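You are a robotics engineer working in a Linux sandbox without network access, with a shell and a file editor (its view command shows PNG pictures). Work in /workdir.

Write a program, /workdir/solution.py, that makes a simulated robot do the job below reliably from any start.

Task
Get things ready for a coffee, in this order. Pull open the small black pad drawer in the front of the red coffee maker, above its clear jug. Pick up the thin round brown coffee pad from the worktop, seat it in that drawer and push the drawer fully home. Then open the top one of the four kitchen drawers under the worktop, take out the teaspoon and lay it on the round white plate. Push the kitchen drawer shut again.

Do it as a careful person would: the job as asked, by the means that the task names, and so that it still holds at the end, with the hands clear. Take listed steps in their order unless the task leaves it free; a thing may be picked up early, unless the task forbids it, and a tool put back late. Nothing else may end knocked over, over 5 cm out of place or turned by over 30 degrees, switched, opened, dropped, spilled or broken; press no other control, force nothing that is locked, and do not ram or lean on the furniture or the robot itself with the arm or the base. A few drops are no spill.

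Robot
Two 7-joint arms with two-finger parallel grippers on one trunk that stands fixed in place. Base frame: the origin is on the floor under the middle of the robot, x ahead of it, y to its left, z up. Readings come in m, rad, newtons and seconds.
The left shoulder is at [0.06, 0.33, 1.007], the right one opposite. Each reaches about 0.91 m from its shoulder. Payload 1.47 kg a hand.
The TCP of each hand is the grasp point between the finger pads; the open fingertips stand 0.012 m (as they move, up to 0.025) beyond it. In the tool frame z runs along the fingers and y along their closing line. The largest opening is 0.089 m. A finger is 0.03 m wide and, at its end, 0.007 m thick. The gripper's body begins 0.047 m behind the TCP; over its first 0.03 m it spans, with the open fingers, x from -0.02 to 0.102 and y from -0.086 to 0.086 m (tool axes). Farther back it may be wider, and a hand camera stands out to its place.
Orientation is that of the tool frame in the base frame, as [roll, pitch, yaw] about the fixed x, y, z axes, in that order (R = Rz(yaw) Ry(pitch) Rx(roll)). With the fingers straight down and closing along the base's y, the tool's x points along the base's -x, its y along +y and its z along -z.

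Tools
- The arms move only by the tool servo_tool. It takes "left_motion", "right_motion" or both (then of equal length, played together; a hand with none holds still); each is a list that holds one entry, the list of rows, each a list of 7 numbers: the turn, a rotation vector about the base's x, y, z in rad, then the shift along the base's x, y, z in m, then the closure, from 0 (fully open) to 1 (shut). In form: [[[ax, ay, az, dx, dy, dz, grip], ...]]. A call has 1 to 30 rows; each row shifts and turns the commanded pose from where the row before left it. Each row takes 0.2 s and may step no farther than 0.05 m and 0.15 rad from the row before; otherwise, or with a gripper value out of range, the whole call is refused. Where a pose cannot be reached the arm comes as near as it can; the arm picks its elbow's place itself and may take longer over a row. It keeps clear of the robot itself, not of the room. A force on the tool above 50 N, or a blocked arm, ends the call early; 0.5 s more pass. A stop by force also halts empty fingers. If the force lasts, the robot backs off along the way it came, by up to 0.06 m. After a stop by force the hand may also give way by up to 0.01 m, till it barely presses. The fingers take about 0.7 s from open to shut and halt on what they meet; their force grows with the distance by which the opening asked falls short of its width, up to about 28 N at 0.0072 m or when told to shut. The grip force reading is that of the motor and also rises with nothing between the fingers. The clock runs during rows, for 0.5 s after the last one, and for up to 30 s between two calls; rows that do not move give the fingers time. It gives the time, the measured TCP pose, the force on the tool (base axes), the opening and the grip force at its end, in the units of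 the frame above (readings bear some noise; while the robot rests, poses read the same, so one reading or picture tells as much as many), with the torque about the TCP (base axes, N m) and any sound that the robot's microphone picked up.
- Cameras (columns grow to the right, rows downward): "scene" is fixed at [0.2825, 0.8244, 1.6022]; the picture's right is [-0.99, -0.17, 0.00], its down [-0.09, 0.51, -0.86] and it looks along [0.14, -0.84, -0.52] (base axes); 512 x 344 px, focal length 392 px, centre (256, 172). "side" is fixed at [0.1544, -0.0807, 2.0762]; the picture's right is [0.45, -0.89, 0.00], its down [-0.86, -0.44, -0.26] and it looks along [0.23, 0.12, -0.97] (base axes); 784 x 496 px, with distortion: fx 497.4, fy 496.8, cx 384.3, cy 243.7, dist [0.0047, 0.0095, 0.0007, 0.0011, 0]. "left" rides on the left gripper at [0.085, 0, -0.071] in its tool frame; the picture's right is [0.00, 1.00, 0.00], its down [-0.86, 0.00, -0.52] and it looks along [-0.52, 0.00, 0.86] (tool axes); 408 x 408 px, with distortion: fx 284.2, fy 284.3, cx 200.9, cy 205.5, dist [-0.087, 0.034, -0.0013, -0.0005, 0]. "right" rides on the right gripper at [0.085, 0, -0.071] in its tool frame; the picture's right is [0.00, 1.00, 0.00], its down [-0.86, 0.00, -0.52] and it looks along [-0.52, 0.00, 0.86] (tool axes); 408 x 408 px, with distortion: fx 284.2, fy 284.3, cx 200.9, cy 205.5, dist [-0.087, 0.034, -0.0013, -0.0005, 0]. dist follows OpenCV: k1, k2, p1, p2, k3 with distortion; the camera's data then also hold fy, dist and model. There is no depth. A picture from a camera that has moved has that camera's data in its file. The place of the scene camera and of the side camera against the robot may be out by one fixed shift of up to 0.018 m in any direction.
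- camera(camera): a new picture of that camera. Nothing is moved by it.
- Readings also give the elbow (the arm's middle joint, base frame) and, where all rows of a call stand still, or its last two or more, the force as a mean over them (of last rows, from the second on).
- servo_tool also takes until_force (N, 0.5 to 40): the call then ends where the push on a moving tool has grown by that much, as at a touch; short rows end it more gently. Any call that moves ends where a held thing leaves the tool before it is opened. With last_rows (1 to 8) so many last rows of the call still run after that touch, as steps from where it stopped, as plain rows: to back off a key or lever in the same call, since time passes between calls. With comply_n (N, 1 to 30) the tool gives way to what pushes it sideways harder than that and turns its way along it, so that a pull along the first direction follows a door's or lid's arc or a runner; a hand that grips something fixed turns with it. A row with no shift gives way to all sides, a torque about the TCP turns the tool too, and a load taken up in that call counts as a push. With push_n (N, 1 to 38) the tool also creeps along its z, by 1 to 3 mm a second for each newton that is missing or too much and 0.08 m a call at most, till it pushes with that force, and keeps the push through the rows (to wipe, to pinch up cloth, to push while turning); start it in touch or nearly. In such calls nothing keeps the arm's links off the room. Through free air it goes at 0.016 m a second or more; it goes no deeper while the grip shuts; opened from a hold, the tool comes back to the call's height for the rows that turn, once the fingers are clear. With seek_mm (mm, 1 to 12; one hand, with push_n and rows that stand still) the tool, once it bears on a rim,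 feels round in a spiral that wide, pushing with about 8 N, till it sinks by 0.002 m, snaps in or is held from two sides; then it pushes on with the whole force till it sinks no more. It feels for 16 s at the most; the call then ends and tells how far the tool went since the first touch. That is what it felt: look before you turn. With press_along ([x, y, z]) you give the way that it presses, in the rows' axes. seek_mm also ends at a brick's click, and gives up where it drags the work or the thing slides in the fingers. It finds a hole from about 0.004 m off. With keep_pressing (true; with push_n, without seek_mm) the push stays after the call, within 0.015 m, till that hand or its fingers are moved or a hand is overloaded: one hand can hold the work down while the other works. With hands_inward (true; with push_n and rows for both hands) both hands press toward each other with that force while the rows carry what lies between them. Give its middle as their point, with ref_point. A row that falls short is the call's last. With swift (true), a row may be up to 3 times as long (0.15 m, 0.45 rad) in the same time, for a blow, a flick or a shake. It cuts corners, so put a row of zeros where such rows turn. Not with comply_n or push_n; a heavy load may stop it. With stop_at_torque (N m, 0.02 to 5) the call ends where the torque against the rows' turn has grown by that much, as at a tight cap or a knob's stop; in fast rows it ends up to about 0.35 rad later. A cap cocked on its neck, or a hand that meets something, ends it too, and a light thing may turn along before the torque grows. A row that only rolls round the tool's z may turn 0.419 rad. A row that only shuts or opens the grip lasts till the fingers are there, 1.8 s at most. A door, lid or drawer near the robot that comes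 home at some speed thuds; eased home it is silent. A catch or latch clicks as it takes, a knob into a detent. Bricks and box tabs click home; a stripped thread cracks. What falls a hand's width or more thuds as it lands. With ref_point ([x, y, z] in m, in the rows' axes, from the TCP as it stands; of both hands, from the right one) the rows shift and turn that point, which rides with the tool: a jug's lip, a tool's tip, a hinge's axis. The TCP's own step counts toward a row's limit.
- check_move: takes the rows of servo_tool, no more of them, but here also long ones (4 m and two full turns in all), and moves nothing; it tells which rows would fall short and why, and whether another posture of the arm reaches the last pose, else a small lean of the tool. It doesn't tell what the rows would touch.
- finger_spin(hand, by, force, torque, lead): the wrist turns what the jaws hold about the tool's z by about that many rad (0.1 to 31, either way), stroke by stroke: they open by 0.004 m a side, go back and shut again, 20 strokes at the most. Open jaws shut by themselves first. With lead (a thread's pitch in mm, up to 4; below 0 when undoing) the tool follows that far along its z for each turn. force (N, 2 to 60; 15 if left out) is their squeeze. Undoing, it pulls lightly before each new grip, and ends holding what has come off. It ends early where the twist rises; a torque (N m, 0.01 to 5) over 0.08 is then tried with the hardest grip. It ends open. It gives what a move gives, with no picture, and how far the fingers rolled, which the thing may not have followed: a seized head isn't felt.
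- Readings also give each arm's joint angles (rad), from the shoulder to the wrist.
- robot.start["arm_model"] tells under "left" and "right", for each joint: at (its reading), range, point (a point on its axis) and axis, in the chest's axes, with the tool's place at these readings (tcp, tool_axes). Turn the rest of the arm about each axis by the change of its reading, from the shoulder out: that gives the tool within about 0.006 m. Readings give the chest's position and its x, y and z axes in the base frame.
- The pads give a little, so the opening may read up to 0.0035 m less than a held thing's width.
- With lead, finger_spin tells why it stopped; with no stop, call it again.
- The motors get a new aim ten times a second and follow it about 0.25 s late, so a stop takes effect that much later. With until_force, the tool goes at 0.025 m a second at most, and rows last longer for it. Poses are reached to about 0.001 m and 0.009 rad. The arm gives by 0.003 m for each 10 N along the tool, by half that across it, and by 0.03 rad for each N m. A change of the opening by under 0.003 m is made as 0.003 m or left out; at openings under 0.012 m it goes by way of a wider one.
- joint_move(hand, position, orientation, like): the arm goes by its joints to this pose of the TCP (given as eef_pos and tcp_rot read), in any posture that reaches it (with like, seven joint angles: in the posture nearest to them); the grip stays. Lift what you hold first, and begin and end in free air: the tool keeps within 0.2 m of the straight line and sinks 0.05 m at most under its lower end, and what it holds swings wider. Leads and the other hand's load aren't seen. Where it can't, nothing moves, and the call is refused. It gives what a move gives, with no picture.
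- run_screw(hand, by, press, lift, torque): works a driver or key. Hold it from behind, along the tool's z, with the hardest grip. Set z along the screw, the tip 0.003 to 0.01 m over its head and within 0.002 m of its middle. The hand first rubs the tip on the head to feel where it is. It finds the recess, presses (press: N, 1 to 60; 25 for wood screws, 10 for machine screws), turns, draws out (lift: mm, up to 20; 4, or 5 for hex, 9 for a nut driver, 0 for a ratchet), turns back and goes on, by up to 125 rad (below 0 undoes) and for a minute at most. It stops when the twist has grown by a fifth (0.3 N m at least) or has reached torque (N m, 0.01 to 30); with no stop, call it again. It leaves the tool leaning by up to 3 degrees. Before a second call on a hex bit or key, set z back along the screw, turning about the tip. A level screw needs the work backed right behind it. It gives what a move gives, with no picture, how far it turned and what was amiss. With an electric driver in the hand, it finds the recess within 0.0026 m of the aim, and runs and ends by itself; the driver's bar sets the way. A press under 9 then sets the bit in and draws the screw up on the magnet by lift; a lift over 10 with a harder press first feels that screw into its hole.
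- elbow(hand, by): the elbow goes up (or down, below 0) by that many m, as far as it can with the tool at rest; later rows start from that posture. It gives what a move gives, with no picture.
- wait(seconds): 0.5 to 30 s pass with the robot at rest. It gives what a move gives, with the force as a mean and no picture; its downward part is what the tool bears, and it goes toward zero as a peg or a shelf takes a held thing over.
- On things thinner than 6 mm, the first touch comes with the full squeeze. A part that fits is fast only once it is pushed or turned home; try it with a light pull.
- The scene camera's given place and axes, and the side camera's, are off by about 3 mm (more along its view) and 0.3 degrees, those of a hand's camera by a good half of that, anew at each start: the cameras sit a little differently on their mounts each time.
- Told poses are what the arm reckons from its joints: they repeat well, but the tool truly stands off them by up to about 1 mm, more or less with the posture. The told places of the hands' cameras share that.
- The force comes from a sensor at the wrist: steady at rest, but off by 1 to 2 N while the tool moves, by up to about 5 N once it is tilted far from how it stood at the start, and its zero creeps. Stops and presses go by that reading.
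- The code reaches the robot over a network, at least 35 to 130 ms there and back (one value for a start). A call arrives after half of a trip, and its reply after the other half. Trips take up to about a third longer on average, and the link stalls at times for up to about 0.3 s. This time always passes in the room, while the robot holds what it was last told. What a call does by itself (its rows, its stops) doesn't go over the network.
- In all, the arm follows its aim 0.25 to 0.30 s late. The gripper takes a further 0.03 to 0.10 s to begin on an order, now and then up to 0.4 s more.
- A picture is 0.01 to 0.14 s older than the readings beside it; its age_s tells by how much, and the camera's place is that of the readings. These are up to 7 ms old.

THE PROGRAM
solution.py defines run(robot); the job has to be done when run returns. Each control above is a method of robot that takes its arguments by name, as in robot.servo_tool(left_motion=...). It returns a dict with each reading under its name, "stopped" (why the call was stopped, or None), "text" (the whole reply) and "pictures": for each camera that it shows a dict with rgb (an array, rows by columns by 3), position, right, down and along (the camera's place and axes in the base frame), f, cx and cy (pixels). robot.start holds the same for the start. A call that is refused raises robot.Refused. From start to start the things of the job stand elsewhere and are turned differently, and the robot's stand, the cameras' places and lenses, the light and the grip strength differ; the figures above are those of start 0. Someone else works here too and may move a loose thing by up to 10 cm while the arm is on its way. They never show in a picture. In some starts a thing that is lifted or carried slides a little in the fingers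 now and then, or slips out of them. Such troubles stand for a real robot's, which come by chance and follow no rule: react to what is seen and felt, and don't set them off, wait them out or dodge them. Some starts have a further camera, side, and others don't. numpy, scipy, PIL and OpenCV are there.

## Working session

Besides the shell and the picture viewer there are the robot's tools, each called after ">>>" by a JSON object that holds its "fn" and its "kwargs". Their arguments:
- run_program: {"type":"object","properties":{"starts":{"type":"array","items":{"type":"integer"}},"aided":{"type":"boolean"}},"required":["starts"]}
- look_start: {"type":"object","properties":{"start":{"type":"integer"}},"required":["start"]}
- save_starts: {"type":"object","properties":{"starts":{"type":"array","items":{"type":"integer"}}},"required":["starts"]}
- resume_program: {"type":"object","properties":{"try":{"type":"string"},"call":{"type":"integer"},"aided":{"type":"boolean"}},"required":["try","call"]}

Start 0 reads:
t: 0.0
left_eef_pos: [0.2872, 0.1417, 1.2728]
left_tcp_rot: [3.142, 0.0, 3.142]
left_ft_force: [0.0, 0.0, 0.0]
left_wrist_torque: [0.0, 0.0, 0.0]
left_width: 0.0889
left_finger_force: 0.0
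left_joint angles: [0.923, -0.368, -0.145, 1.477, -0.058, 2.028, -2.379]
left_elbow: [0.0321, 0.38, 1.2991]
right_eef_pos: [0.2918, -0.1338, 1.3041]
right_tcp_rot: [3.141, 0.0, 3.14]
right_ft_force: [0.0, 0.0, 0.0]
right_wrist_torque: [0.0, 0.0, 0.0]
right_width: 0.0889
right_finger_force: 0.1
right_joint angles: [0.654, -0.251, 0.033, 1.264, 0.009, 2.129, -2.449]
right_elbow: [0.0409, -0.342, 1.304]
chest position: [-0.0001, -0.0, 1.0072]
chest axes: [[1.0, 0.0, 0.0], [0.0, 1.0, 0.0], [0.0, 0.0, 1.0]]
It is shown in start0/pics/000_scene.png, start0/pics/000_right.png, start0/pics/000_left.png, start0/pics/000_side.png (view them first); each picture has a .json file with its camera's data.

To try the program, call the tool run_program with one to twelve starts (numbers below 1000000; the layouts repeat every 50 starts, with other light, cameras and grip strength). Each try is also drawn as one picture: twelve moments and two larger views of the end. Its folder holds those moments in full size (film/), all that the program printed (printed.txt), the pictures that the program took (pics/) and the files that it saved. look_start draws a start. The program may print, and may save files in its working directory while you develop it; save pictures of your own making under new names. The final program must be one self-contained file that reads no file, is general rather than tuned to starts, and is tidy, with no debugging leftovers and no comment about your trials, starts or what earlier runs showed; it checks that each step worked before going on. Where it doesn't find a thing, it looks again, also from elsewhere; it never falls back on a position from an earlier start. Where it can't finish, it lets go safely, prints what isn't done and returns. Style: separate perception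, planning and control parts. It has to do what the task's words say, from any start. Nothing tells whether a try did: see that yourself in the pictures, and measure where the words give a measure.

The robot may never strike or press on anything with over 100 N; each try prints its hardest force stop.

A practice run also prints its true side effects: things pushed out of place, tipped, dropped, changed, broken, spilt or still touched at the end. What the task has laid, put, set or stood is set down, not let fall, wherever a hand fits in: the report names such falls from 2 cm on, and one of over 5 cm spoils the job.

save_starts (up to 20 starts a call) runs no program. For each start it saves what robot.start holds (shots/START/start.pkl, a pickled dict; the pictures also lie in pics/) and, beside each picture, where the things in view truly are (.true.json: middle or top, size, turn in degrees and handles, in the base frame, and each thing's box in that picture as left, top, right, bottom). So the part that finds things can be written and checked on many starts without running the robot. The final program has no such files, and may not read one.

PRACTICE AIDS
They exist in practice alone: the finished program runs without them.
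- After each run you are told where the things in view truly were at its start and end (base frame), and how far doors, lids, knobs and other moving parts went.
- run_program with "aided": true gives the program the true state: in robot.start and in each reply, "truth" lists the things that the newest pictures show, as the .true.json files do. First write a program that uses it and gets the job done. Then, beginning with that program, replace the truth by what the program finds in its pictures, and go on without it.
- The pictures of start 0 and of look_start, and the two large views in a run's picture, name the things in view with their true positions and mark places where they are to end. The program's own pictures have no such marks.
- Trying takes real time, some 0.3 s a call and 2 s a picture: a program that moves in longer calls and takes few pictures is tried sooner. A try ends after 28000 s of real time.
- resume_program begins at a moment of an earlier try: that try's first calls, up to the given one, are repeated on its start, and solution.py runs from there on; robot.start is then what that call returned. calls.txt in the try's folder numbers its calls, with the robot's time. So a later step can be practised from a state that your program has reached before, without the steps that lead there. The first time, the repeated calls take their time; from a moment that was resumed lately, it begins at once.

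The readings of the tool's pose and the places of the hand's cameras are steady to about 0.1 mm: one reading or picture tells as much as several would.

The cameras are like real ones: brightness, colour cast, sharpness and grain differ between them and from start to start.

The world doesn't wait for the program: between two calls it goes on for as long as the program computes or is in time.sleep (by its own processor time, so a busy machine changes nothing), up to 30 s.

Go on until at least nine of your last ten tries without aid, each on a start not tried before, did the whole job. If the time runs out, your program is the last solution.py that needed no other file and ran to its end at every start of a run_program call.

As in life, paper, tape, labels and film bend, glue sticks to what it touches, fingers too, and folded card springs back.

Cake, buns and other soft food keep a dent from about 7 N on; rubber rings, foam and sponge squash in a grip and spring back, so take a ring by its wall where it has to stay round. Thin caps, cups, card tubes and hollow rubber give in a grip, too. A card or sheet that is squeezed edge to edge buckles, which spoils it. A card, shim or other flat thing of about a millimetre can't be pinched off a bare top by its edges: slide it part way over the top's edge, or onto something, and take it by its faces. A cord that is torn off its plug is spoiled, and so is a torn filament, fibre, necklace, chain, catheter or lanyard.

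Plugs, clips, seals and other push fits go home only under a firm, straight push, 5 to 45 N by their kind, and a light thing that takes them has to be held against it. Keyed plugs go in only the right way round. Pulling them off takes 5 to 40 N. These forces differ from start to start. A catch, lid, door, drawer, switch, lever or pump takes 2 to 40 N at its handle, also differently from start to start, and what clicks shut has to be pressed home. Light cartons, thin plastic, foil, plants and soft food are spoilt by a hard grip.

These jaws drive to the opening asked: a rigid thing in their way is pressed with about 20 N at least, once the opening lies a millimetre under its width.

```bash
cd /workdir && ls -laR . | head -60 && cat start0/pics/*.json && nproc && free -g && python3 -c "import cv2, scipy, numpy, sys; print(cv2.__version__, scipy.__version__, numpy.__version__, sys.version)"
```

```text
.:
total 16
drwxr-xr-x  4 agent agent 4096 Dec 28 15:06 .
drwxr-xr-x 22 root  root  4096 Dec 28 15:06 ..
drwxr-xr-x  2 agent agent 4096 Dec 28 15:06 pics
drwxr-xr-x  3 agent agent 4096 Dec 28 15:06 start0

./pics:
total 8
drwxr-xr-x 2 agent agent 4096 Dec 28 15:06 .
drwxr-xr-x 4 agent agent 4096 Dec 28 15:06 ..

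./start0:
total 12
drwxr-xr-x 3 agent agent 4096 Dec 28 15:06 .
drwxr-xr-x 4 agent agent 4096 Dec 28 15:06 ..
drwxr-xr-x 2 agent agent 4096 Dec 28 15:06 pics

./start0/pics:
total 1424
drwxr-xr-x 2 agent agent   4096 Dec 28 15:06 .
drwxr-xr-x 3 agent agent   4096 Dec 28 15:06 ..
-rw-r--r-- 1 agent agent    273 Jan  1  1970 000_left.json
-rw-r--r-- 1 agent agent 242702 Jan  1  1970 000_left.png
-rw-r--r-- 1 agent agent    272 Jan  1  1970 000_right.json
-rw-r--r-- 1 agent agent 259601 Jan  1  1970 000_right.png
-rw-r--r-- 1 agent agent    197 Jan  1  1970 000_scene.json
-rw-r--r-- 1 agent agent 291652 Jan  1  1970 000_scene.png
-rw-r--r-- 1 agent agent    276 Jan  1  1970 000_side.json
-rw-r--r-- 1 agent agent 630243 Jan  1  1970 000_side.png
{"position": [0.2014, 0.1419, 1.3439], "right": [0.0001, 1.0, 0.0005], "down": [0.8563, -0.0002, 0.5165], "along": [0.5165, 0.0003, -0.8563], "f": 284.2, "cx": 200.9, "cy": 205.5, "fy": 284.3, "dist": [-0.087, 0.034, -0.0013, -0.0005, 0], "model": "radial", "age_s": 0.045}{"position": [0.2063, -0.1333, 1.3752], "right": [0.0006, 1.0, -0.0004], "down": [0.856, -0.0002, 0.517], "along": [0.517, -0.0007, -0.856], "f": 284.2, "cx": 200.9, "cy": 205.5, "fy": 284.3, "dist": [-0.087, 0.034, -0.0013, -0.0005, 0], "model": "radial", "age_s": 0.013}{"position": [0.2825, 0.8244, 1.6022], "right": [-0.9862, -0.1654, 0.0], "down": [-0.0855, 0.51, -0.8559], "along": [0.1415, -0.8441, -0.5171], "f": 392.3, "cx": 256.0, "cy": 172.0, "age_s": 0.022}{"position": [0.1544, -0.0807, 2.0762], "right": [0.4546, -0.8907, 0.0], "down": [-0.8608, -0.4394, -0.2568], "along": [0.2287, 0.1168, -0.9665], "f": 497.4, "cx": 384.3, "cy": 243.7, "fy": 496.8, "dist": [0.0047, 0.0095, 0.0007, 0.0011, 0], "model": "radial", "age_s": 0.013}2
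               total        used        free      shared  buff/cache   available
Mem:               3           0           3           0           0           3
Swap:              0           0           0
4.12.0 1.16.1 2.3.5 3.13.15 (main, Aug  5 2026, 12:25:43) [GCC 15.3.0]
```

View /workdir/start0/pics/000_scene.png

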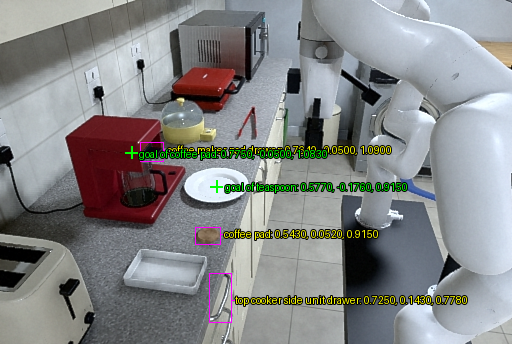

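View /workdir/start0/pics/000_side.png

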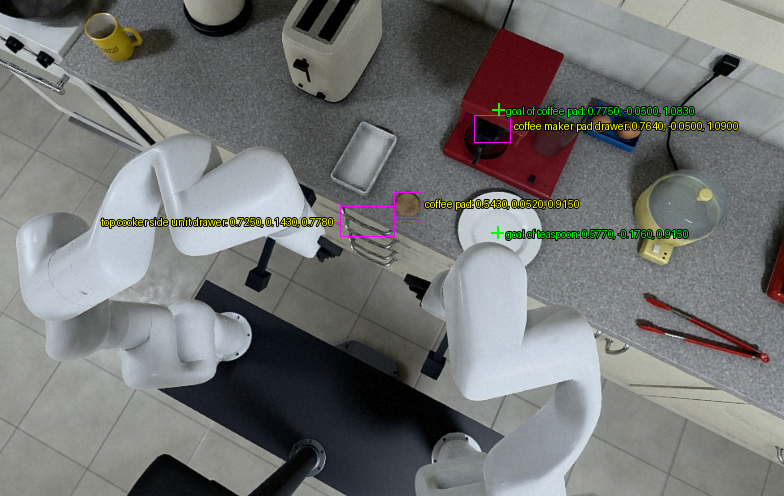

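View /workdir/start0/pics/000_left.png

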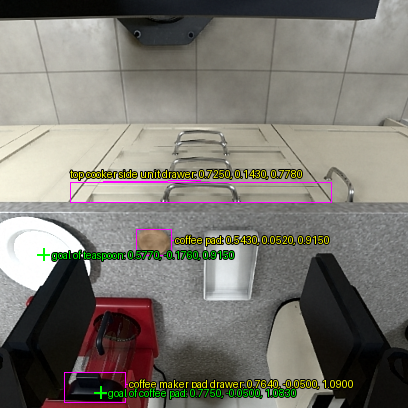

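View /workdir/start0/pics/000_right.png

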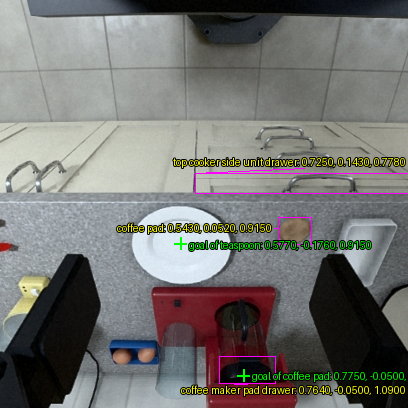

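>>> {"fn": "save_starts", "kwargs": {"starts": [0,1,2,3,4,5,6,7,8,9,10,11,12,13,14,15,16,17,18,19]}}

```text
shots/0: start.pkl, pics/000_scene.true.json, pics/000_right.true.json, pics/000_left.true.json, pics/000_side.true.json
shots/1: start.pkl, pics/000_scene.true.json, pics/000_right.true.json, pics/000_left.true.json, pics/000_side.true.json
shots/2: start.pkl, pics/000_scene.true.json, pics/000_right.true.json, pics/000_left.true.json, pics/000_side.true.json
shots/3: start.pkl, pics/000_scene.true.json, pics/000_right.true.json, pics/000_left.true.json, pics/000_side.true.json
shots/4: start.pkl, pics/000_scene.true.json, pics/000_right.true.json, pics/000_left.true.json, pics/000_side.true.json
shots/5: start.pkl, pics/000_scene.true.json, pics/000_right.true.json, pics/000_left.true.json, pics/000_side.true.json
shots/6: start.pkl, pics/000_scene.true.json, pics/000_right.true.json, pics/000_left.true.json, pics/000_side.true.json
shots/7: start.pkl, pics/000_scene.true.json, pics/000_right.true.json, pics/000_left.true.json, pics/000_side.true.json
shots/8: start.pkl, pics/000_scene.true.json, pics/000_right.true.json, pics/000_left.true.json, pics/000_side.true.json
shots/9: start.pkl, pics/000_scene.true.json, pics/000_right.true.json, pics/000_left.true.json, pics/000_side.true.json
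shots/10: start.pkl, pics/000_scene.true.json, pics/000_right.true.json, pics/000_left.true.json, pics/000_side.true.json
shots/11: start.pkl, pics/000_scene.true.json, pics/000_right.true.json, pics/000_left.true.json, pics/000_side.true.json
shots/12: start.pkl, pics/000_scene.true.json, pics/000_right.true.json, pics/000_left.true.json, pics/000_side.true.json
shots/13: start.pkl, pics/000_scene.true.json, pics/000_right.true.json, pics/000_left.true.json, pics/000_side.true.json
shots/14: start.pkl, pics/000_scene.true.json, pics/000_right.true.json, pics/000_left.true.json, pics/000_side.true.json
shots/15: start.pkl, pics/000_scene.true.json, pics/000_right.true.json, pics/000_left.true.json, pics/000_side.true.json
shots/16: start.pkl, pics/000_scene.true.json, pics/000_right.true.json, pics/000_left.true.json, pics/000_side.true.json
shots/17: start.pkl, pics/000_scene.true.json, pics/000_right.true.json, pics/000_left.true.json, pics/000_side.true.json
shots/18: start.pkl, pics/000_scene.true.json, pics/000_right.true.json, pics/000_left.true.json, pics/000_side.true.json
shots/19: start.pkl, pics/000_scene.true.json, pics/000_right.true.json, pics/000_left.true.json, pics/000_side.true.json
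```

```bash
cd /workdir && ls -R shots | head -60; cat shots/0/pics/*left*.true.json; echo;  cat shots/0/pics/*scene*.true.json
```

```text
shots:
0
1
10
11
12
13
14
15
16
17
18
19
2
3
4
5
6
7
8
9

shots/0:
pics
start.pkl

shots/0/pics:
000_left.json
000_left.png
000_left.true.json
000_right.json
000_right.png
000_right.true.json
000_scene.json
000_scene.png
000_scene.true.json
000_side.json
000_side.png
000_side.true.json

shots/1:
pics
start.pkl

shots/1/pics:
000_left.json
000_left.png
000_left.true.json
000_right.json
000_right.png
000_right.true.json
000_scene.json
000_scene.png
000_scene.true.json
000_side.json
000_side.png
000_side.true.json

shots/10:
pics
{"time_s": 0.0, "things": [{"name": "coffee maker pad drawer", "centre": [0.764, -0.05, 1.09], "handles": [[0.702, -0.05, 1.095]], "moves": "slides", "axis": [-1.0, 0.0, 0.0], "now": -0.0, "shut_open": [0.0, 0.115], "box": [64, 372, 125, 402]}, {"name": "coffee pad", "centre": [0.543, 0.052, 0.915], "size": [0.066, 0.066, 0.011], "yaw": 78.0, "tilt": 0, "foot_top_z": [0.91, 0.921], "box": [136, 229, 171, 255]}, {"name": "coffee basket", "top": [0.775, -0.05, 1.083], "size": [0.084, 0.084], "yaw": -90.0}, {"name": "top cooker side unit drawer", "centre": [0.725, 0.143, 0.778], "handles": [[0.478, 0.143, 0.796]], "moves": "slides", "axis": [-1.0, 0.0, 0.0], "now": 0.0, "shut_open": [0.0, 0.475], "box": [70, 182, 331, 202]}, {"name": "plate 2h", "top": [0.577, -0.176, 0.915], "size": [0.096, 0.096], "yaw": 1.0}]}
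{"time_s": 0.0, "things": [{"name": "coffee maker pad drawer", "centre": [0.764, -0.05, 1.09], "handles": [[0.702, -0.05, 1.095]], "moves": "slides", "axis": [-1.0, 0.0, 0.0], "now": -0.0, "shut_open": [0.0, 0.115], "box": [140, 142, 163, 161]}, {"name": "coffee pad", "centre": [0.543, 0.052, 0.915], "size": [0.066, 0.066, 0.011], "yaw": 78.0, "tilt": 0, "foot_top_z": [0.91, 0.921], "box": [195, 227, 220, 244]}, {"name": "coffee basket", "top": [0.775, -0.05, 1.083], "size": [0.084, 0.084], "yaw": -90.0}, {"name": "top cooker side unit drawer", "centre": [0.725, 0.143, 0.778], "handles": [[0.478, 0.143, 0.796]], "moves": "slides", "axis": [-1.0, 0.0, 0.0], "now": 0.0, "shut_open": [0.0, 0.475], "box": [209, 273, 231, 322]}, {"name": "plate 2h", "top": [0.577, -0.176, 0.915], "size": [0.096, 0.096], "yaw": 1.0}]}
```

```bash
cd /workdir && python3 -c "
import pickle, json, glob
import numpy as np
d=pickle.load(open('shots/0/start.pkl','rb'))
for k,v in d.items():
    if k=='pictures':
        for c,p in v.items():
            print(c,{kk:(vv.shape if hasattr(vv,'shape') and kk=='rgb' else vv) for kk,vv in p.items()})
    else: print(k,':',v)
for s in range(20):
    th={}
    for f in glob.glob(f'shots/{s}/pics/*.true.json'):
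        for t in json.load(open(f))['things']:
            th[t['name']]=t
    d=pickle.load(open(f'shots/{s}/start.pkl','rb'))
    print('---',s,d['left_eef_pos'],d['right_eef_pos'],d['pictures']['scene']['position'],d['pictures'].get('side',{}).get('position'))
    for n,t in th.items():
        print('  ',{k:v for k,v in t.items() if k not in('box','moves')})
"
```

```text
stopped : None
text : t: 0.0
left_eef_pos: [0.2872, 0.1417, 1.2728]
left_tcp_rot: [3.142, 0.0, 3.142]
left_ft_force: [0.0, 0.0, 0.0]
left_wrist_torque: [0.0, 0.0, 0.0]
left_width: 0.0889
left_finger_force: 0.0
left_joint angles: [0.923, -0.368, -0.145, 1.477, -0.058, 2.028, -2.379]
left_elbow: [0.0321, 0.38, 1.2991]
right_eef_pos: [0.2918, -0.1338, 1.3041]
right_tcp_rot: [3.141, 0.0, 3.14]
right_ft_force: [0.0, 0.0, 0.0]
right_wrist_torque: [0.0, 0.0, 0.0]
right_width: 0.0889
right_finger_force: 0.1
right_joint angles: [0.654, -0.251, 0.033, 1.264, 0.009, 2.129, -2.449]
right_elbow: [0.0409, -0.342, 1.304]
chest position: [-0.0001, -0.0, 1.0072]
chest axes: [[1.0, 0.0, 0.0], [0.0, 1.0, 0.0], [0.0, 0.0, 1.0]]
t : 0.0
left_eef_pos : [0.2872, 0.1417, 1.2728]
left_tcp_rot : [3.142, 0.0, 3.142]
left_ft_force : [0.0, 0.0, 0.0]
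left_wrist_torque : [0.0, 0.0, 0.0]
left_width : 0.0889
left_finger_force : 0.0
left_joint angles : [0.923, -0.368, -0.145, 1.477, -0.058, 2.028, -2.379]
left_elbow : [0.0321, 0.38, 1.2991]
right_eef_pos : [0.2918, -0.1338, 1.3041]
right_tcp_rot : [3.141, 0.0, 3.14]
right_ft_force : [0.0, 0.0, 0.0]
right_wrist_torque : [0.0, 0.0, 0.0]
right_width : 0.0889
right_finger_force : 0.1
right_joint angles : [0.654, -0.251, 0.033, 1.264, 0.009, 2.129, -2.449]
right_elbow : [0.0409, -0.342, 1.304]
chest position : [-0.0001, -0.0, 1.0072]
chest axes : [[1.0, 0.0, 0.0], [0.0, 1.0, 0.0], [0.0, 0.0, 1.0]]
scene {'position': array([0.2825, 0.8244, 1.6022]), 'right': array([-0.9862, -0.1654,  0.    ]), 'down': array([-0.0855,  0.51  , -0.8559]), 'along': array([ 0.1415, -0.8441, -0.5171]), 'f': 392.3, 'cx': 256.0, 'cy': 172.0, 'age_s': 0.022, 'rgb': (344, 512, 3)}
right {'position': array([ 0.2063, -0.1333,  1.3752]), 'right': array([ 6.e-04,  1.e+00, -4.e-04]), 'down': array([ 8.56e-01, -2.00e-04,  5.17e-01]), 'along': array([ 5.17e-01, -7.00e-04, -8.56e-01]), 'f': 284.2, 'cx': 200.9, 'cy': 205.5, 'fy': 284.3, 'dist': array([-0.087 ,  0.034 , -0.0013, -0.0005,  0.    ]), 'model': 'radial', 'age_s': 0.013, 'rgb': (408, 408, 3)}
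left {'position': array([0.2014, 0.1419, 1.3439]), 'right': array([1.e-04, 1.e+00, 5.e-04]), 'down': array([ 8.563e-01, -2.000e-04,  5.165e-01]), 'along': array([ 5.165e-01,  3.000e-04, -8.563e-01]), 'f': 284.2, 'cx': 200.9, 'cy': 205.5, 'fy': 284.3, 'dist': array([-0.087 ,  0.034 , -0.0013, -0.0005,  0.    ]), 'model': 'radial', 'age_s': 0.045, 'rgb': (408, 408, 3)}
side {'position': array([ 0.1544, -0.0807,  2.0762]), 'right': array([ 0.4546, -0.8907,  0.    ]), 'down': array([-0.8608, -0.4394, -0.2568]), 'along': array([ 0.2287,  0.1168, -0.9665]), 'f': 497.4, 'cx': 384.3, 'cy': 243.7, 'fy': 496.8, 'dist': array([0.0047, 0.0095, 0.0007, 0.0011, 0.    ]), 'model': 'radial', 'age_s': 0.013, 'rgb': (496, 784, 3)}
arm_model : {'left': {'at': [0.92276, -0.36739, -0.14416, 1.47707, -0.0576, 2.02807, -2.37923], 'range': [[-3.05433, 3.05433], [-2.02458, 2.05949], [-3.05433, 3.05433], [-0.05236, 3.15905], [-3.05433, 3.05433], [-1.65806, 3.10669], [-3.05433, 3.05433]], 'point': [[0.06, 0.33, 0.0], [0.06, 0.33, 0.0], [-0.0035, 0.4139, 0.2734], [0.0318, 0.3798, 0.2921], [0.2324, 0.1943, 0.5127], [0.2324, 0.1943, 0.5127], [0.2873, 0.1418, 0.4156]], 'axis': [[0.0, 0.0, -1.0], [0.7973, 0.6036, 0.0], [0.2168, -0.2864, -0.9333], [0.7081, 0.7043, -0.0516], [-0.6488, 0.62, -0.4413], [0.6908, 0.723, 0.0], [0.0002, -0.0003, 1.0]], 'slides': [False, False, False, False, False, False, False], 'tcp': [0.2873, 0.1418, 0.2658], 'tool_axes': [[-1.0, 0.0004, 0.0002], [0.0004, 1.0, 0.0003], [-0.0002, 0.0003, -1.0]]}, 'right': {'at': [0.65537, -0.2515, 0.03316, 1.26432, 0.0089, 2.12878, -2.44835], 'range': [[-3.05433, 3.05433], [-2.02458, 2.05949], [-3.05433, 3.05433], [-0.05236, 3.15905], [-3.05433, 3.05433], [-1.65806, 3.10669], [-3.05433, 3.05433]], 'point': [[0.06, -0.33, 0.0], [0.06, -0.33, 0.0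], [0.0022, -0.3744, 0.2838], [0.0414, -0.3421, 0.2968], [0.233, -0.1821, 0.5439], [0.233, -0.1821, 0.5439], [0.2915, -0.1337, 0.4469]], 'axis': [[0.0, 0.0, 1.0], [-0.6094, 0.7928, 0.0], [-0.1973, -0.1517, 0.9685], [-0.6346, 0.7728, -0.0083], [0.6529, 0.5418, 0.5293], [-0.6382, 0.7699, -0.0007], [0.0004, -0.0007, -1.0]], 'slides': [False, False, False, False, False, False, False], 'tcp': [0.2916, -0.1338, 0.2971], 'tool_axes': [[-1.0, 0.0011, -0.0004], [0.0011, 1.0, -0.0007], [0.0004, -0.0007, -1.0]]}}
--- 0 [0.2872, 0.1417, 1.2728] [0.2918, -0.1338, 1.3041] [0.2825 0.8244 1.6022] [ 0.1544 -0.0807  2.0762]
   {'name': 'coffee maker pad drawer', 'centre': [0.764, -0.05, 1.09], 'handles': [[0.702, -0.05, 1.095]], 'axis': [-1.0, 0.0, 0.0], 'now': -0.0, 'shut_open': [0.0, 0.115]}
   {'name': 'coffee pad', 'centre': [0.543, 0.052, 0.915], 'size': [0.066, 0.066, 0.011], 'yaw': 78.0, 'tilt': 0, 'foot_top_z': [0.91, 0.921]}
   {'name': 'coffee basket', 'top': [0.775, -0.05, 1.083], 'size': [0.084, 0.084], 'yaw': -90.0}
   {'name': 'top cooker side unit drawer', 'centre': [0.725, 0.143, 0.778], 'handles': [[0.478, 0.143, 0.796]], 'axis': [-1.0, 0.0, 0.0], 'now': 0.0, 'shut_open': [0.0, 0.475]}
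   {'name': 'plate 2h', 'top': [0.577, -0.176, 0.915], 'size': [0.096, 0.096], 'yaw': 1.0}
--- 1 [0.3177, -0.0386, 1.2729] [0.1526, -0.609, 1.2721] [0.2393 0.5983 1.5801] [ 0.1314 -0.0767  2.0835]
   {'name': 'coffee maker pad drawer', 'centre': [0.54, -0.54, 1.09], 'handles': [[0.497, -0.496, 1.095]], 'axis': [-0.71, 0.71, 0.0], 'now': -0.0, 'shut_open': [0.0, 0.115]}
   {'name': 'coffee pad', 'centre': [0.542, -0.353, 0.915], 'size': [0.066, 0.066, 0.011], 'yaw': -14.0, 'tilt': 0, 'foot_top_z': [0.91, 0.921]}
   {'name': 'top cooker side unit drawer', 'centre': [0.649, -0.376, 0.778], 'handles': [[0.474, -0.201, 0.796]], 'axis': [-0.71, 0.71, 0.0], 'now': 0.0, 'shut_open': [0.0, 0.475]}
   {'name': 'plate 2h', 'top': [0.337, -0.476, 0.915], 'size': [0.096, 0.096], 'yaw': -132.0}
   {'name': 'egg boiler switch', 'centre': [0.166, -0.818, 0.943], 'handles': [[0.166, -0.819, 0.947]], 'axis': [-0.71, -0.71, 0.0], 'pivot': [0.165, -0.818, 0.94], 'now': -10.0, 'shut_open': [-10.0, 10.0]}
   {'name': 'egg boiler lid', 'centre': [0.234, -0.898, 1.023], 'size': [0.166, 0.162, 0.085], 'yaw': -135.0, 'tilt': 0, 'foot_top_z': [0.98, 1.066], 'handles': [[0.234, -0.898, 1.061]]}
   {'name': 'plate', 'centre': [0.337, -0.476, 0.921], 'size': [0.2, 0.2, 0.022], 'yaw': -132.0, 'tilt': 0, 'foot_top_z': [0.91, 0.932]}
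   {'name': 'coffee maker switch', 'centre': [0.414, -0.612, 0.943], 'handles': [[0.415, -0.612, 0.947]], 'axis': [-0.71, -0.71, 0.0], 'pivot': [0.414, -0.611, 0.94], 'now': -10.0, 'shut_open': [-10.0, 10.0]}
   {'name': 'coffee maker tank', 'centre': [0.493, -0.688, 1.01], 'size': [0.088, 0.086, 0.14], 'yaw': -135.0, 'tilt': 0, 'foot_top_z': [0.94, 1.08]}
   {'name': 'egg boiler', 'centre': [0.218, -0.882, 0.945], 'size': [0.164, 0.205, 0.07], 'yaw': -135.0, 'tilt': 0, 'foot_top_z': [0.91, 0.98]}
--- 2 [0.2717, 0.1698, 1.3033] [0.295, -0.1252, 1.2948] [0.2153 0.6964 1.9069] [ 0.0337 -0.1458  2.0909]
   {'name': 'coffee maker pad drawer', 'centre': [0.764, -0.05, 1.09], 'handles': [[0.702, -0.05, 1.095]], 'axis': [-1.0, 0.0, 0.0], 'now': -0.0, 'shut_open': [0.0, 0.115]}
   {'name': 'coffee pad', 'centre': [0.552, 0.072, 0.915], 'size': [0.066, 0.066, 0.011], 'yaw': 143.0, 'tilt': 0, 'foot_top_z': [0.91, 0.921]}
   {'name': 'coffee basket', 'top': [0.775, -0.05, 1.083], 'size': [0.084, 0.084], 'yaw': -90.0}
   {'name': 'top cooker side unit drawer', 'centre': [0.725, 0.143, 0.778], 'handles': [[0.478, 0.143, 0.796]], 'axis': [-1.0, 0.0, 0.0], 'now': 0.0, 'shut_open': [0.0, 0.475]}
   {'name': 'plate 2h', 'top': [0.6, -0.22, 0.915], 'size': [0.096, 0.096], 'yaw': 0.0}
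--- 3 [0.2926, 0.1305, 1.2735] [0.2996, -0.1136, 1.2726] [ 0.2807 -0.7106  1.7504] [ 0.6506 -0.2804  2.0231]
   {'name': 'coffee maker pad drawer', 'centre': [0.858, 0.151, 1.09], 'handles': [[0.815, 0.107, 1.095]], 'axis': [-0.71, -0.71, 0.0], 'now': -0.0, 'shut_open': [0.0, 0.115]}
   {'name': 'coffee pad', 'centre': [0.651, 0.102, 0.915], 'size': [0.066, 0.066, 0.011], 'yaw': -124.0, 'tilt': 0, 'foot_top_z': [0.91, 0.921]}
   {'name': 'coffee basket', 'top': [0.866, 0.159, 1.083], 'size': [0.084, 0.084], 'yaw': -45.0}
   {'name': 'top cooker side unit drawer', 'centre': [0.694, 0.26, 0.778], 'handles': [[0.52, 0.085, 0.796]], 'axis': [-0.71, -0.71, 0.0], 'now': 0.0, 'shut_open': [0.0, 0.475]}
   {'name': 'plate 2h', 'top': [0.8, -0.084, 0.915], 'size': [0.096, 0.096], 'yaw': 45.0}
--- 4 [0.3183, -0.0381, 1.273] [0.1526, -0.6087, 1.273] [0.4696 0.4783 1.635 ] [ 0.1232 -0.4339  2.0426]
   {'name': 'coffee maker pad drawer', 'centre': [0.54, -0.54, 1.09], 'handles': [[0.496, -0.496, 1.095]], 'axis': [-0.71, 0.71, 0.0], 'now': -0.0, 'shut_open': [0.0, 0.115]}
   {'name': 'coffee pad', 'centre': [0.518, -0.359, 0.915], 'size': [0.066, 0.066, 0.011], 'yaw': -34.0, 'tilt': 0, 'foot_top_z': [0.91, 0.921]}
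   {'name': 'coffee basket', 'top': [0.548, -0.548, 1.083], 'size': [0.084, 0.084], 'yaw': -135.0}
   {'name': 'top cooker side unit drawer', 'centre': [0.649, -0.376, 0.778], 'handles': [[0.474, -0.202, 0.796]], 'axis': [-0.71, 0.71, 0.0], 'now': 0.0, 'shut_open': [0.0, 0.475]}
   {'name': 'plate 2h', 'top': [0.325, -0.487, 0.915], 'size': [0.096, 0.096], 'yaw': 52.0}
   {'name': 'egg boiler switch', 'centre': [0.165, -0.819, 0.943], 'handles': [[0.166, -0.819, 0.947]], 'axis': [-0.71, -0.71, 0.0], 'pivot': [0.165, -0.818, 0.94], 'now': -10.0, 'shut_open': [-10.0, 10.0]}
   {'name': 'egg boiler lid', 'centre': [0.233, -0.898, 1.023], 'size': [0.166, 0.162, 0.085], 'yaw': -135.0, 'tilt': 0, 'foot_top_z': [0.98, 1.066], 'handles': [[0.233, -0.898, 1.061]]}
   {'name': 'plate', 'centre': [0.325, -0.487, 0.921], 'size': [0.2, 0.2, 0.022], 'yaw': 52.0, 'tilt': 0, 'foot_top_z': [0.91, 0.932]}
   {'name': 'coffee maker switch', 'centre': [0.414, -0.612, 0.943], 'handles': [[0.415, -0.613, 0.947]], 'axis': [-0.71, -0.71, 0.0], 'pivot': [0.414, -0.612, 0.94], 'now': -10.0, 'shut_open': [-10.0, 10.0]}
   {'name': 'coffee maker tank', 'centre': [0.493, -0.688, 1.01], 'size': [0.088, 0.086, 0.14], 'yaw': -135.0, 'tilt': 0, 'foot_top_z': [0.94, 1.08]}
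   {'name': 'egg boiler', 'centre': [0.218, -0.882, 0.945], 'size': [0.164, 0.205, 0.07], 'yaw': -135.0, 'tilt': 0, 'foot_top_z': [0.91, 0.98]}
--- 5 [0.2963, 0.1206, 1.2728] [0.2698, -0.536, 1.2967] [0.3058 0.692  1.7719] [ 0.0031 -0.4367  2.0938]
   {'name': 'coffee maker pad drawer', 'centre': [0.714, -0.1, 1.09], 'handles': [[0.652, -0.1, 1.095]], 'axis': [-1.0, 0.0, 0.0], 'now': -0.0, 'shut_open': [0.0, 0.115]}
   {'name': 'coffee pad', 'centre': [0.496, 0.017, 0.915], 'size': [0.066, 0.066, 0.011], 'yaw': 178.0, 'tilt': 0, 'foot_top_z': [0.91, 0.921]}
   {'name': 'coffee basket', 'top': [0.725, -0.1, 1.083], 'size': [0.084, 0.084], 'yaw': -90.0}
   {'name': 'top cooker side unit drawer', 'centre': [0.675, 0.093, 0.778], 'handles': [[0.428, 0.093, 0.796]], 'axis': [-1.0, 0.0, 0.0], 'now': 0.0, 'shut_open': [0.0, 0.475]}
   {'name': 'plate 2h', 'top': [0.532, -0.14, 0.915], 'size': [0.096, 0.096], 'yaw': -92.0}
   {'name': 'coffee pad dish', 'centre': [0.55, 0.15, 0.922], 'size': [0.1, 0.17, 0.025], 'yaw': -90.0, 'tilt': 0, 'foot_top_z': [0.91, 0.935]}
--- 6 [0.29, 0.1368, 1.3127] [0.2939, -0.1271, 1.3101] [ 0.2522 -0.594   1.8535] [0.2085 0.0811 2.0279]
   {'name': 'coffee maker pad drawer', 'centre': [0.814, -0.05, 1.09], 'handles': [[0.752, -0.05, 1.095]], 'axis': [-1.0, 0.0, 0.0], 'now': -0.0, 'shut_open': [0.0, 0.115]}
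   {'name': 'coffee pad', 'centre': [0.649, 0.086, 0.915], 'size': [0.066, 0.066, 0.011], 'yaw': -45.0, 'tilt': 0, 'foot_top_z': [0.91, 0.921]}
   {'name': 'coffee basket', 'top': [0.825, -0.05, 1.083], 'size': [0.084, 0.084], 'yaw': -90.0}
   {'name': 'top cooker side unit drawer', 'centre': [0.775, 0.143, 0.778], 'handles': [[0.528, 0.143, 0.796]], 'axis': [-1.0, 0.0, 0.0], 'now': 0.0, 'shut_open': [0.0, 0.475]}
   {'name': 'plate 2h', 'top': [0.62, -0.138, 0.915], 'size': [0.096, 0.096], 'yaw': -81.0}
--- 7 [0.279, 0.1562, 1.2971] [0.3117, -0.0749, 1.2727] [0.2181 0.9752 2.0819] [ 0.3205 -0.0657  2.0705]
   {'name': 'coffee maker pad drawer', 'centre': [0.814, 0.0, 1.09], 'handles': [[0.752, 0.0, 1.095]], 'axis': [-1.0, 0.0, 0.0], 'now': -0.0, 'shut_open': [0.0, 0.115]}
   {'name': 'coffee pad', 'centre': [0.687, 0.125, 0.915], 'size': [0.066, 0.066, 0.011], 'yaw': 51.0, 'tilt': 0, 'foot_top_z': [0.91, 0.921]}
   {'name': 'coffee basket', 'top': [0.825, 0.0, 1.083], 'size': [0.084, 0.084], 'yaw': -90.0}
   {'name': 'top cooker side unit drawer', 'centre': [0.775, 0.193, 0.778], 'handles': [[0.528, 0.193, 0.796]], 'axis': [-1.0, 0.0, 0.0], 'now': 0.0, 'shut_open': [0.0, 0.475]}
   {'name': 'plate 2h', 'top': [0.615, -0.104, 0.915], 'size': [0.096, 0.096], 'yaw': -171.0}
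--- 8 [0.304, 0.1003, 1.273] [0.3038, -0.0997, 1.2733] [ 0.4183 -0.6859  1.7874] [0.1558 0.8232 2.044 ]
   {'name': 'coffee maker pad drawer', 'centre': [0.714, -0.05, 1.09], 'handles': [[0.652, -0.05, 1.095]], 'axis': [-1.0, 0.0, 0.0], 'now': -0.0, 'shut_open': [0.0, 0.115]}
   {'name': 'coffee pad', 'centre': [0.486, 0.077, 0.915], 'size': [0.066, 0.066, 0.011], 'yaw': 127.0, 'tilt': 0, 'foot_top_z': [0.91, 0.921]}
   {'name': 'coffee basket', 'top': [0.725, -0.05, 1.083], 'size': [0.084, 0.084], 'yaw': -90.0}
   {'name': 'top cooker side unit drawer', 'centre': [0.675, 0.143, 0.778], 'handles': [[0.428, 0.143, 0.796]], 'axis': [-1.0, 0.0, 0.0], 'now': 0.0, 'shut_open': [0.0, 0.475]}
   {'name': 'plate 2h', 'top': [0.507, -0.19, 0.915], 'size': [0.096, 0.096], 'yaw': 87.0}
   {'name': 'plate', 'centre': [0.507, -0.19, 0.921], 'size': [0.2, 0.2, 0.022], 'yaw': 87.0, 'tilt': 0, 'foot_top_z': [0.91, 0.932]}
   {'name': 'coffee pad dish', 'centre': [0.55, 0.2, 0.922], 'size': [0.1, 0.17, 0.025], 'yaw': -90.0, 'tilt': 0, 'foot_top_z': [0.91, 0.935]}
--- 9 [0.2946, 0.126, 1.2726] [0.2921, -0.1303, 1.307] [0.1918 0.6711 1.6509] [ 0.1936 -0.0861  2.0405]
   {'name': 'coffee maker pad drawer', 'centre': [0.814, -0.1, 1.09], 'handles': [[0.752, -0.1, 1.095]], 'axis': [-1.0, 0.0, 0.0], 'now': -0.0, 'shut_open': [0.0, 0.115]}
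   {'name': 'coffee pad', 'centre': [0.604, 0.04, 0.915], 'size': [0.066, 0.066, 0.011], 'yaw': 12.0, 'tilt': 0, 'foot_top_z': [0.91, 0.921]}
   {'name': 'coffee basket', 'top': [0.825, -0.1, 1.083], 'size': [0.084, 0.084], 'yaw': -90.0}
   {'name': 'top cooker side unit drawer', 'centre': [0.775, 0.093, 0.778], 'handles': [[0.528, 0.093, 0.796]], 'axis': [-1.0, 0.0, 0.0], 'now': 0.0, 'shut_open': [0.0, 0.475]}
   {'name': 'plate 2h', 'top': [0.65, -0.27, 0.915], 'size': [0.096, 0.096], 'yaw': 0.0}
--- 10 [0.2879, 0.1409, 1.3135] [0.2909, -0.1334, 1.2966] [0.2031 1.0767 1.9249] [0.2653 0.3245 2.077 ]
   {'name': 'coffee maker pad drawer', 'centre': [0.764, -0.1, 1.09], 'handles': [[0.702, -0.1, 1.095]], 'axis': [-1.0, 0.0, 0.0], 'now': -0.0, 'shut_open': [0.0, 0.115]}
   {'name': 'coffee pad', 'centre': [0.533, 0.021, 0.915], 'size': [0.066, 0.066, 0.011], 'yaw': -9.0, 'tilt': 0, 'foot_top_z': [0.91, 0.921]}
   {'name': 'coffee basket', 'top': [0.775, -0.1, 1.083], 'size': [0.084, 0.084], 'yaw': -90.0}
   {'name': 'top cooker side unit drawer', 'centre': [0.725, 0.093, 0.778], 'handles': [[0.478, 0.093, 0.796]], 'axis': [-1.0, 0.0, 0.0], 'now': 0.0, 'shut_open': [0.0, 0.475]}
   {'name': 'plate 2h', 'top': [0.6, -0.27, 0.915], 'size': [0.096, 0.096], 'yaw': 0.0}
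--- 11 [0.2916, 0.132, 1.273] [0.3045, -0.1016, 1.273] [ 0.2051 -0.9377  1.6148] [ 0.0995 -1.5754  1.9951]
   {'name': 'coffee maker pad drawer', 'centre': [0.714, -0.05, 1.09], 'handles': [[0.652, -0.05, 1.095]], 'axis': [-1.0, 0.0, 0.0], 'now': -0.0, 'shut_open': [0.0, 0.115]}
   {'name': 'coffee pad', 'centre': [0.567, 0.05, 0.915], 'size': [0.066, 0.066, 0.011], 'yaw': -119.0, 'tilt': 0, 'foot_top_z': [0.91, 0.921]}
   {'name': 'coffee basket', 'top': [0.725, -0.05, 1.083], 'size': [0.084, 0.084], 'yaw': -90.0}
   {'name': 'top cooker side unit drawer', 'centre': [0.675, 0.143, 0.778], 'handles': [[0.428, 0.143, 0.796]], 'axis': [-1.0, 0.0, 0.0], 'now': 0.0, 'shut_open': [0.0, 0.475]}
   {'name': 'plate 2h', 'top': [0.55, -0.22, 0.915], 'size': [0.096, 0.096], 'yaw': 0.0}
   {'name': 'coffee pad dish', 'centre': [0.55, 0.2, 0.922], 'size': [0.1, 0.17, 0.025], 'yaw': -90.0, 'tilt': 0, 'foot_top_z': [0.91, 0.935]}
   {'name': 'plate', 'centre': [0.55, -0.22, 0.921], 'size': [0.2, 0.2, 0.022], 'yaw': 0.0, 'tilt': 0, 'foot_top_z': [0.91, 0.932]}
--- 12 [0.2907, 0.1349, 1.3088] [0.2954, -0.1237, 1.2728] [ 0.3301 -0.7144  1.8079] [0.2543 0.2996 2.0616]
   {'name': 'coffee maker pad drawer', 'centre': [0.764, -0.05, 1.09], 'handles': [[0.702, -0.05, 1.095]], 'axis': [-1.0, 0.0, 0.0], 'now': -0.0, 'shut_open': [0.0, 0.115]}
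   {'name': 'coffee pad', 'centre': [0.577, 0.082, 0.915], 'size': [0.066, 0.066, 0.011], 'yaw': 28.0, 'tilt': 0, 'foot_top_z': [0.91, 0.921]}
   {'name': 'coffee basket', 'top': [0.775, -0.05, 1.083], 'size': [0.084, 0.084], 'yaw': -90.0}
   {'name': 'top cooker side unit drawer', 'centre': [0.725, 0.143, 0.778], 'handles': [[0.478, 0.143, 0.796]], 'axis': [-1.0, 0.0, 0.0], 'now': 0.0, 'shut_open': [0.0, 0.475]}
   {'name': 'plate 2h', 'top': [0.567, -0.293, 0.915], 'size': [0.096, 0.096], 'yaw': -175.0}
--- 13 [0.3437, 0.1876, 1.2728] [0.2872, -0.1414, 1.2729] [ 0.088  -0.8445  1.5994] [0.24   0.0098 2.0787]
   {'name': 'coffee maker pad drawer', 'centre': [0.814, -0.05, 1.09], 'handles': [[0.752, -0.05, 1.095]], 'axis': [-1.0, 0.0, 0.0], 'now': -0.0, 'shut_open': [0.0, 0.115]}
   {'name': 'coffee pad', 'centre': [0.623, 0.066, 0.915], 'size': [0.066, 0.066, 0.011], 'yaw': -124.0, 'tilt': 0, 'foot_top_z': [0.91, 0.921]}
   {'name': 'coffee basket', 'top': [0.825, -0.05, 1.083], 'size': [0.084, 0.084], 'yaw': -90.0}
   {'name': 'top cooker side unit drawer', 'centre': [0.775, 0.143, 0.778], 'handles': [[0.528, 0.143, 0.796]], 'axis': [-1.0, 0.0, 0.0], 'now': 0.0, 'shut_open': [0.0, 0.475]}
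   {'name': 'plate 2h', 'top': [0.65, -0.22, 0.915], 'size': [0.096, 0.096], 'yaw': 0.0}
--- 14 [0.2893, 0.1378, 1.3049] [0.2997, -0.1131, 1.2726] [ 0.3771 -0.5665  1.8658] [0.3518 0.3335 1.9801]
   {'name': 'coffee maker pad drawer', 'centre': [0.714, 0.0, 1.09], 'handles': [[0.652, 0.0, 1.095]], 'axis': [-1.0, 0.0, 0.0], 'now': -0.0, 'shut_open': [0.0, 0.115]}
   {'name': 'coffee pad', 'centre': [0.474, 0.103, 0.915], 'size': [0.066, 0.066, 0.011], 'yaw': -69.0, 'tilt': 0, 'foot_top_z': [0.91, 0.921]}
   {'name': 'coffee basket', 'top': [0.725, 0.0, 1.083], 'size': [0.084, 0.084], 'yaw': -90.0}
   {'name': 'top cooker side unit drawer', 'centre': [0.675, 0.193, 0.778], 'handles': [[0.428, 0.193, 0.796]], 'axis': [-1.0, 0.0, 0.0], 'now': 0.0, 'shut_open': [0.0, 0.475]}
   {'name': 'plate 2h', 'top': [0.515, -0.163, 0.915], 'size': [0.096, 0.096], 'yaw': -98.0}
   {'name': 'plate', 'centre': [0.515, -0.163, 0.921], 'size': [0.2, 0.2, 0.022], 'yaw': -98.0, 'tilt': 0, 'foot_top_z': [0.91, 0.932]}
--- 15 [0.2985, 0.1159, 1.2728] [0.2844, -0.5194, 1.2728] [0.2252 0.8914 2.0297] [ 0.2597 -0.2541  2.1194]
   {'name': 'coffee maker pad drawer', 'centre': [0.764, -0.05, 1.09], 'handles': [[0.702, -0.05, 1.095]], 'axis': [-1.0, 0.0, 0.0], 'now': -0.0, 'shut_open': [0.0, 0.115]}
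   {'name': 'coffee pad', 'centre': [0.636, 0.067, 0.915], 'size': [0.066, 0.066, 0.011], 'yaw': 118.0, 'tilt': 0, 'foot_top_z': [0.91, 0.921]}
   {'name': 'coffee basket', 'top': [0.775, -0.05, 1.083], 'size': [0.084, 0.084], 'yaw': -90.0}
   {'name': 'top cooker side unit drawer', 'centre': [0.725, 0.143, 0.778], 'handles': [[0.478, 0.143, 0.796]], 'axis': [-1.0, 0.0, 0.0], 'now': 0.0, 'shut_open': [0.0, 0.475]}
   {'name': 'plate 2h', 'top': [0.573, -0.208, 0.915], 'size': [0.096, 0.096], 'yaw': 99.0}
--- 16 [0.2906, 0.1347, 1.2729] [0.2838, -0.5198, 1.2732] [ 0.32   -1.2841  2.112 ] [0.4147 0.8022 1.8305]
   {'name': 'coffee maker pad drawer', 'centre': [0.764, -0.05, 1.09], 'handles': [[0.702, -0.05, 1.095]], 'axis': [-1.0, 0.0, 0.0], 'now': -0.0, 'shut_open': [0.0, 0.115]}
   {'name': 'coffee pad', 'centre': [0.519, 0.085, 0.915], 'size': [0.066, 0.066, 0.011], 'yaw': 168.0, 'tilt': 0, 'foot_top_z': [0.91, 0.921]}
   {'name': 'coffee basket', 'top': [0.775, -0.05, 1.083], 'size': [0.084, 0.084], 'yaw': -90.0}
   {'name': 'top cooker side unit drawer', 'centre': [0.725, 0.143, 0.778], 'handles': [[0.478, 0.143, 0.796]], 'axis': [-1.0, 0.0, 0.0], 'now': 0.0, 'shut_open': [0.0, 0.475]}
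   {'name': 'plate 2h', 'top': [0.6, -0.22, 0.915], 'size': [0.096, 0.096], 'yaw': 0.0}
--- 17 [0.3007, 0.1106, 1.2733] [0.3043, -0.0995, 1.2731] [ 0.4241 -0.8371  1.7215] [ 0.2747 -0.0737  2.089 ]
   {'name': 'coffee maker pad drawer', 'centre': [0.764, -0.05, 1.09], 'handles': [[0.702, -0.05, 1.095]], 'axis': [-1.0, 0.0, 0.0], 'now': -0.0, 'shut_open': [0.0, 0.115]}
   {'name': 'coffee pad', 'centre': [0.628, 0.072, 0.915], 'size': [0.066, 0.066, 0.011], 'yaw': 122.0, 'tilt': 0, 'foot_top_z': [0.91, 0.921]}
   {'name': 'coffee basket', 'top': [0.775, -0.05, 1.083], 'size': [0.084, 0.084], 'yaw': -90.0}
   {'name': 'top cooker side unit drawer', 'centre': [0.725, 0.143, 0.778], 'handles': [[0.478, 0.143, 0.796]], 'axis': [-1.0, 0.0, 0.0], 'now': -0.0, 'shut_open': [0.0, 0.475]}
   {'name': 'plate 2h', 'top': [0.6, -0.22, 0.915], 'size': [0.096, 0.096], 'yaw': 0.0}
--- 18 [0.332, 0.2079, 1.273] [0.296, -0.1228, 1.273] [0.3751 0.6697 1.7482] [ 0.3174 -0.1047  2.054 ]
   {'name': 'coffee maker pad drawer', 'centre': [0.764, 0.0, 1.09], 'handles': [[0.702, 0.0, 1.095]], 'axis': [-1.0, 0.0, 0.0], 'now': -0.0, 'shut_open': [0.0, 0.115]}
   {'name': 'coffee pad', 'centre': [0.554, 0.129, 0.915], 'size': [0.066, 0.066, 0.011], 'yaw': 71.0, 'tilt': 0, 'foot_top_z': [0.91, 0.921]}
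   {'name': 'coffee basket', 'top': [0.775, 0.0, 1.083], 'size': [0.084, 0.084], 'yaw': -90.0}
   {'name': 'top cooker side unit drawer', 'centre': [0.725, 0.193, 0.778], 'handles': [[0.478, 0.193, 0.796]], 'axis': [-1.0, 0.0, 0.0], 'now': 0.0, 'shut_open': [0.0, 0.475]}
   {'name': 'plate 2h', 'top': [0.574, -0.233, 0.915], 'size': [0.096, 0.096], 'yaw': 5.0}
   {'name': 'coffee pad dish', 'centre': [0.6, 0.25, 0.922], 'size': [0.1, 0.17, 0.025], 'yaw': -90.0, 'tilt': 0, 'foot_top_z': [0.91, 0.935]}
--- 19 [0.3427, 0.1888, 1.2729] [0.2991, -0.1157, 1.3099] [ 0.2104 -0.8567  1.6067] [0.231  0.3627 2.0421]
   {'name': 'coffee maker pad drawer', 'centre': [0.814, -0.05, 1.09], 'handles': [[0.752, -0.05, 1.095]], 'axis': [-1.0, 0.0, 0.0], 'now': -0.0, 'shut_open': [0.0, 0.115]}
   {'name': 'coffee pad', 'centre': [0.566, 0.083, 0.915], 'size': [0.066, 0.066, 0.011], 'yaw': 174.0, 'tilt': 0, 'foot_top_z': [0.91, 0.921]}
   {'name': 'coffee basket', 'top': [0.825, -0.05, 1.083], 'size': [0.084, 0.084], 'yaw': -90.0}
   {'name': 'top cooker side unit drawer', 'centre': [0.775, 0.143, 0.778], 'handles': [[0.528, 0.143, 0.796]], 'axis': [-1.0, 0.0, 0.0], 'now': 0.0, 'shut_open': [0.0, 0.475]}
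   {'name': 'plate 2h', 'top': [0.65, -0.22, 0.915], 'size': [0.096, 0.096], 'yaw': 0.0}
```

```bash
cd /workdir && mkdir -p dev view && cat > dev/mont.py <<'EOF'
import sys, cv2, numpy as np
def mont(files, out, cols=4, scale=1.0, labels=None):
    ims=[cv2.imread(f) if isinstance(f,str) else f for f in files]
    ims=[cv2.resize(i,None,fx=scale,fy=scale,interpolation=cv2.INTER_CUBIC if scale>1 else cv2.INTER_AREA) for i in ims]
    h=max(i.shape[0] for i in ims); w=max(i.shape[1] for i in ims)
    rows=(len(ims)+cols-1)//cols
    M=np.zeros((rows*h,cols*w,3),np.uint8)
    for k,i in enumerate(ims):
        r,c=divmod(k,cols)
        M[r*h:r*h+i.shape[0],c*w:c*w+i.shape[1]]=i
        lab=labels[k] if labels else (files[k][-28:] if isinstance(files[k],str) else str(k))
        cv2.putText(M,lab,(c*w+3,r*h+14),cv2.FONT_HERSHEY_SIMPLEX,0.45,(0,255,255),1)
    cv2.imwrite(out,M)
if __name__=='__main__':
    mont(sys.argv[4:],sys.argv[1],int(sys.argv[2]),float(sys.argv[3]))
EOF
python3 dev/mont.py view/m1.png 4 1 $(for s in 1 3 5 6 7 8 11 14 15 16 17 18; do echo shots/$s/pics/000_left.png; done)
python3 dev/mont.py view/m2.png 3 1 $(for s in 1 3 5 6 7 8 11 14 16; do echo shots/$s/pics/000_scene.png; done)
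```

```text
(no output)
```

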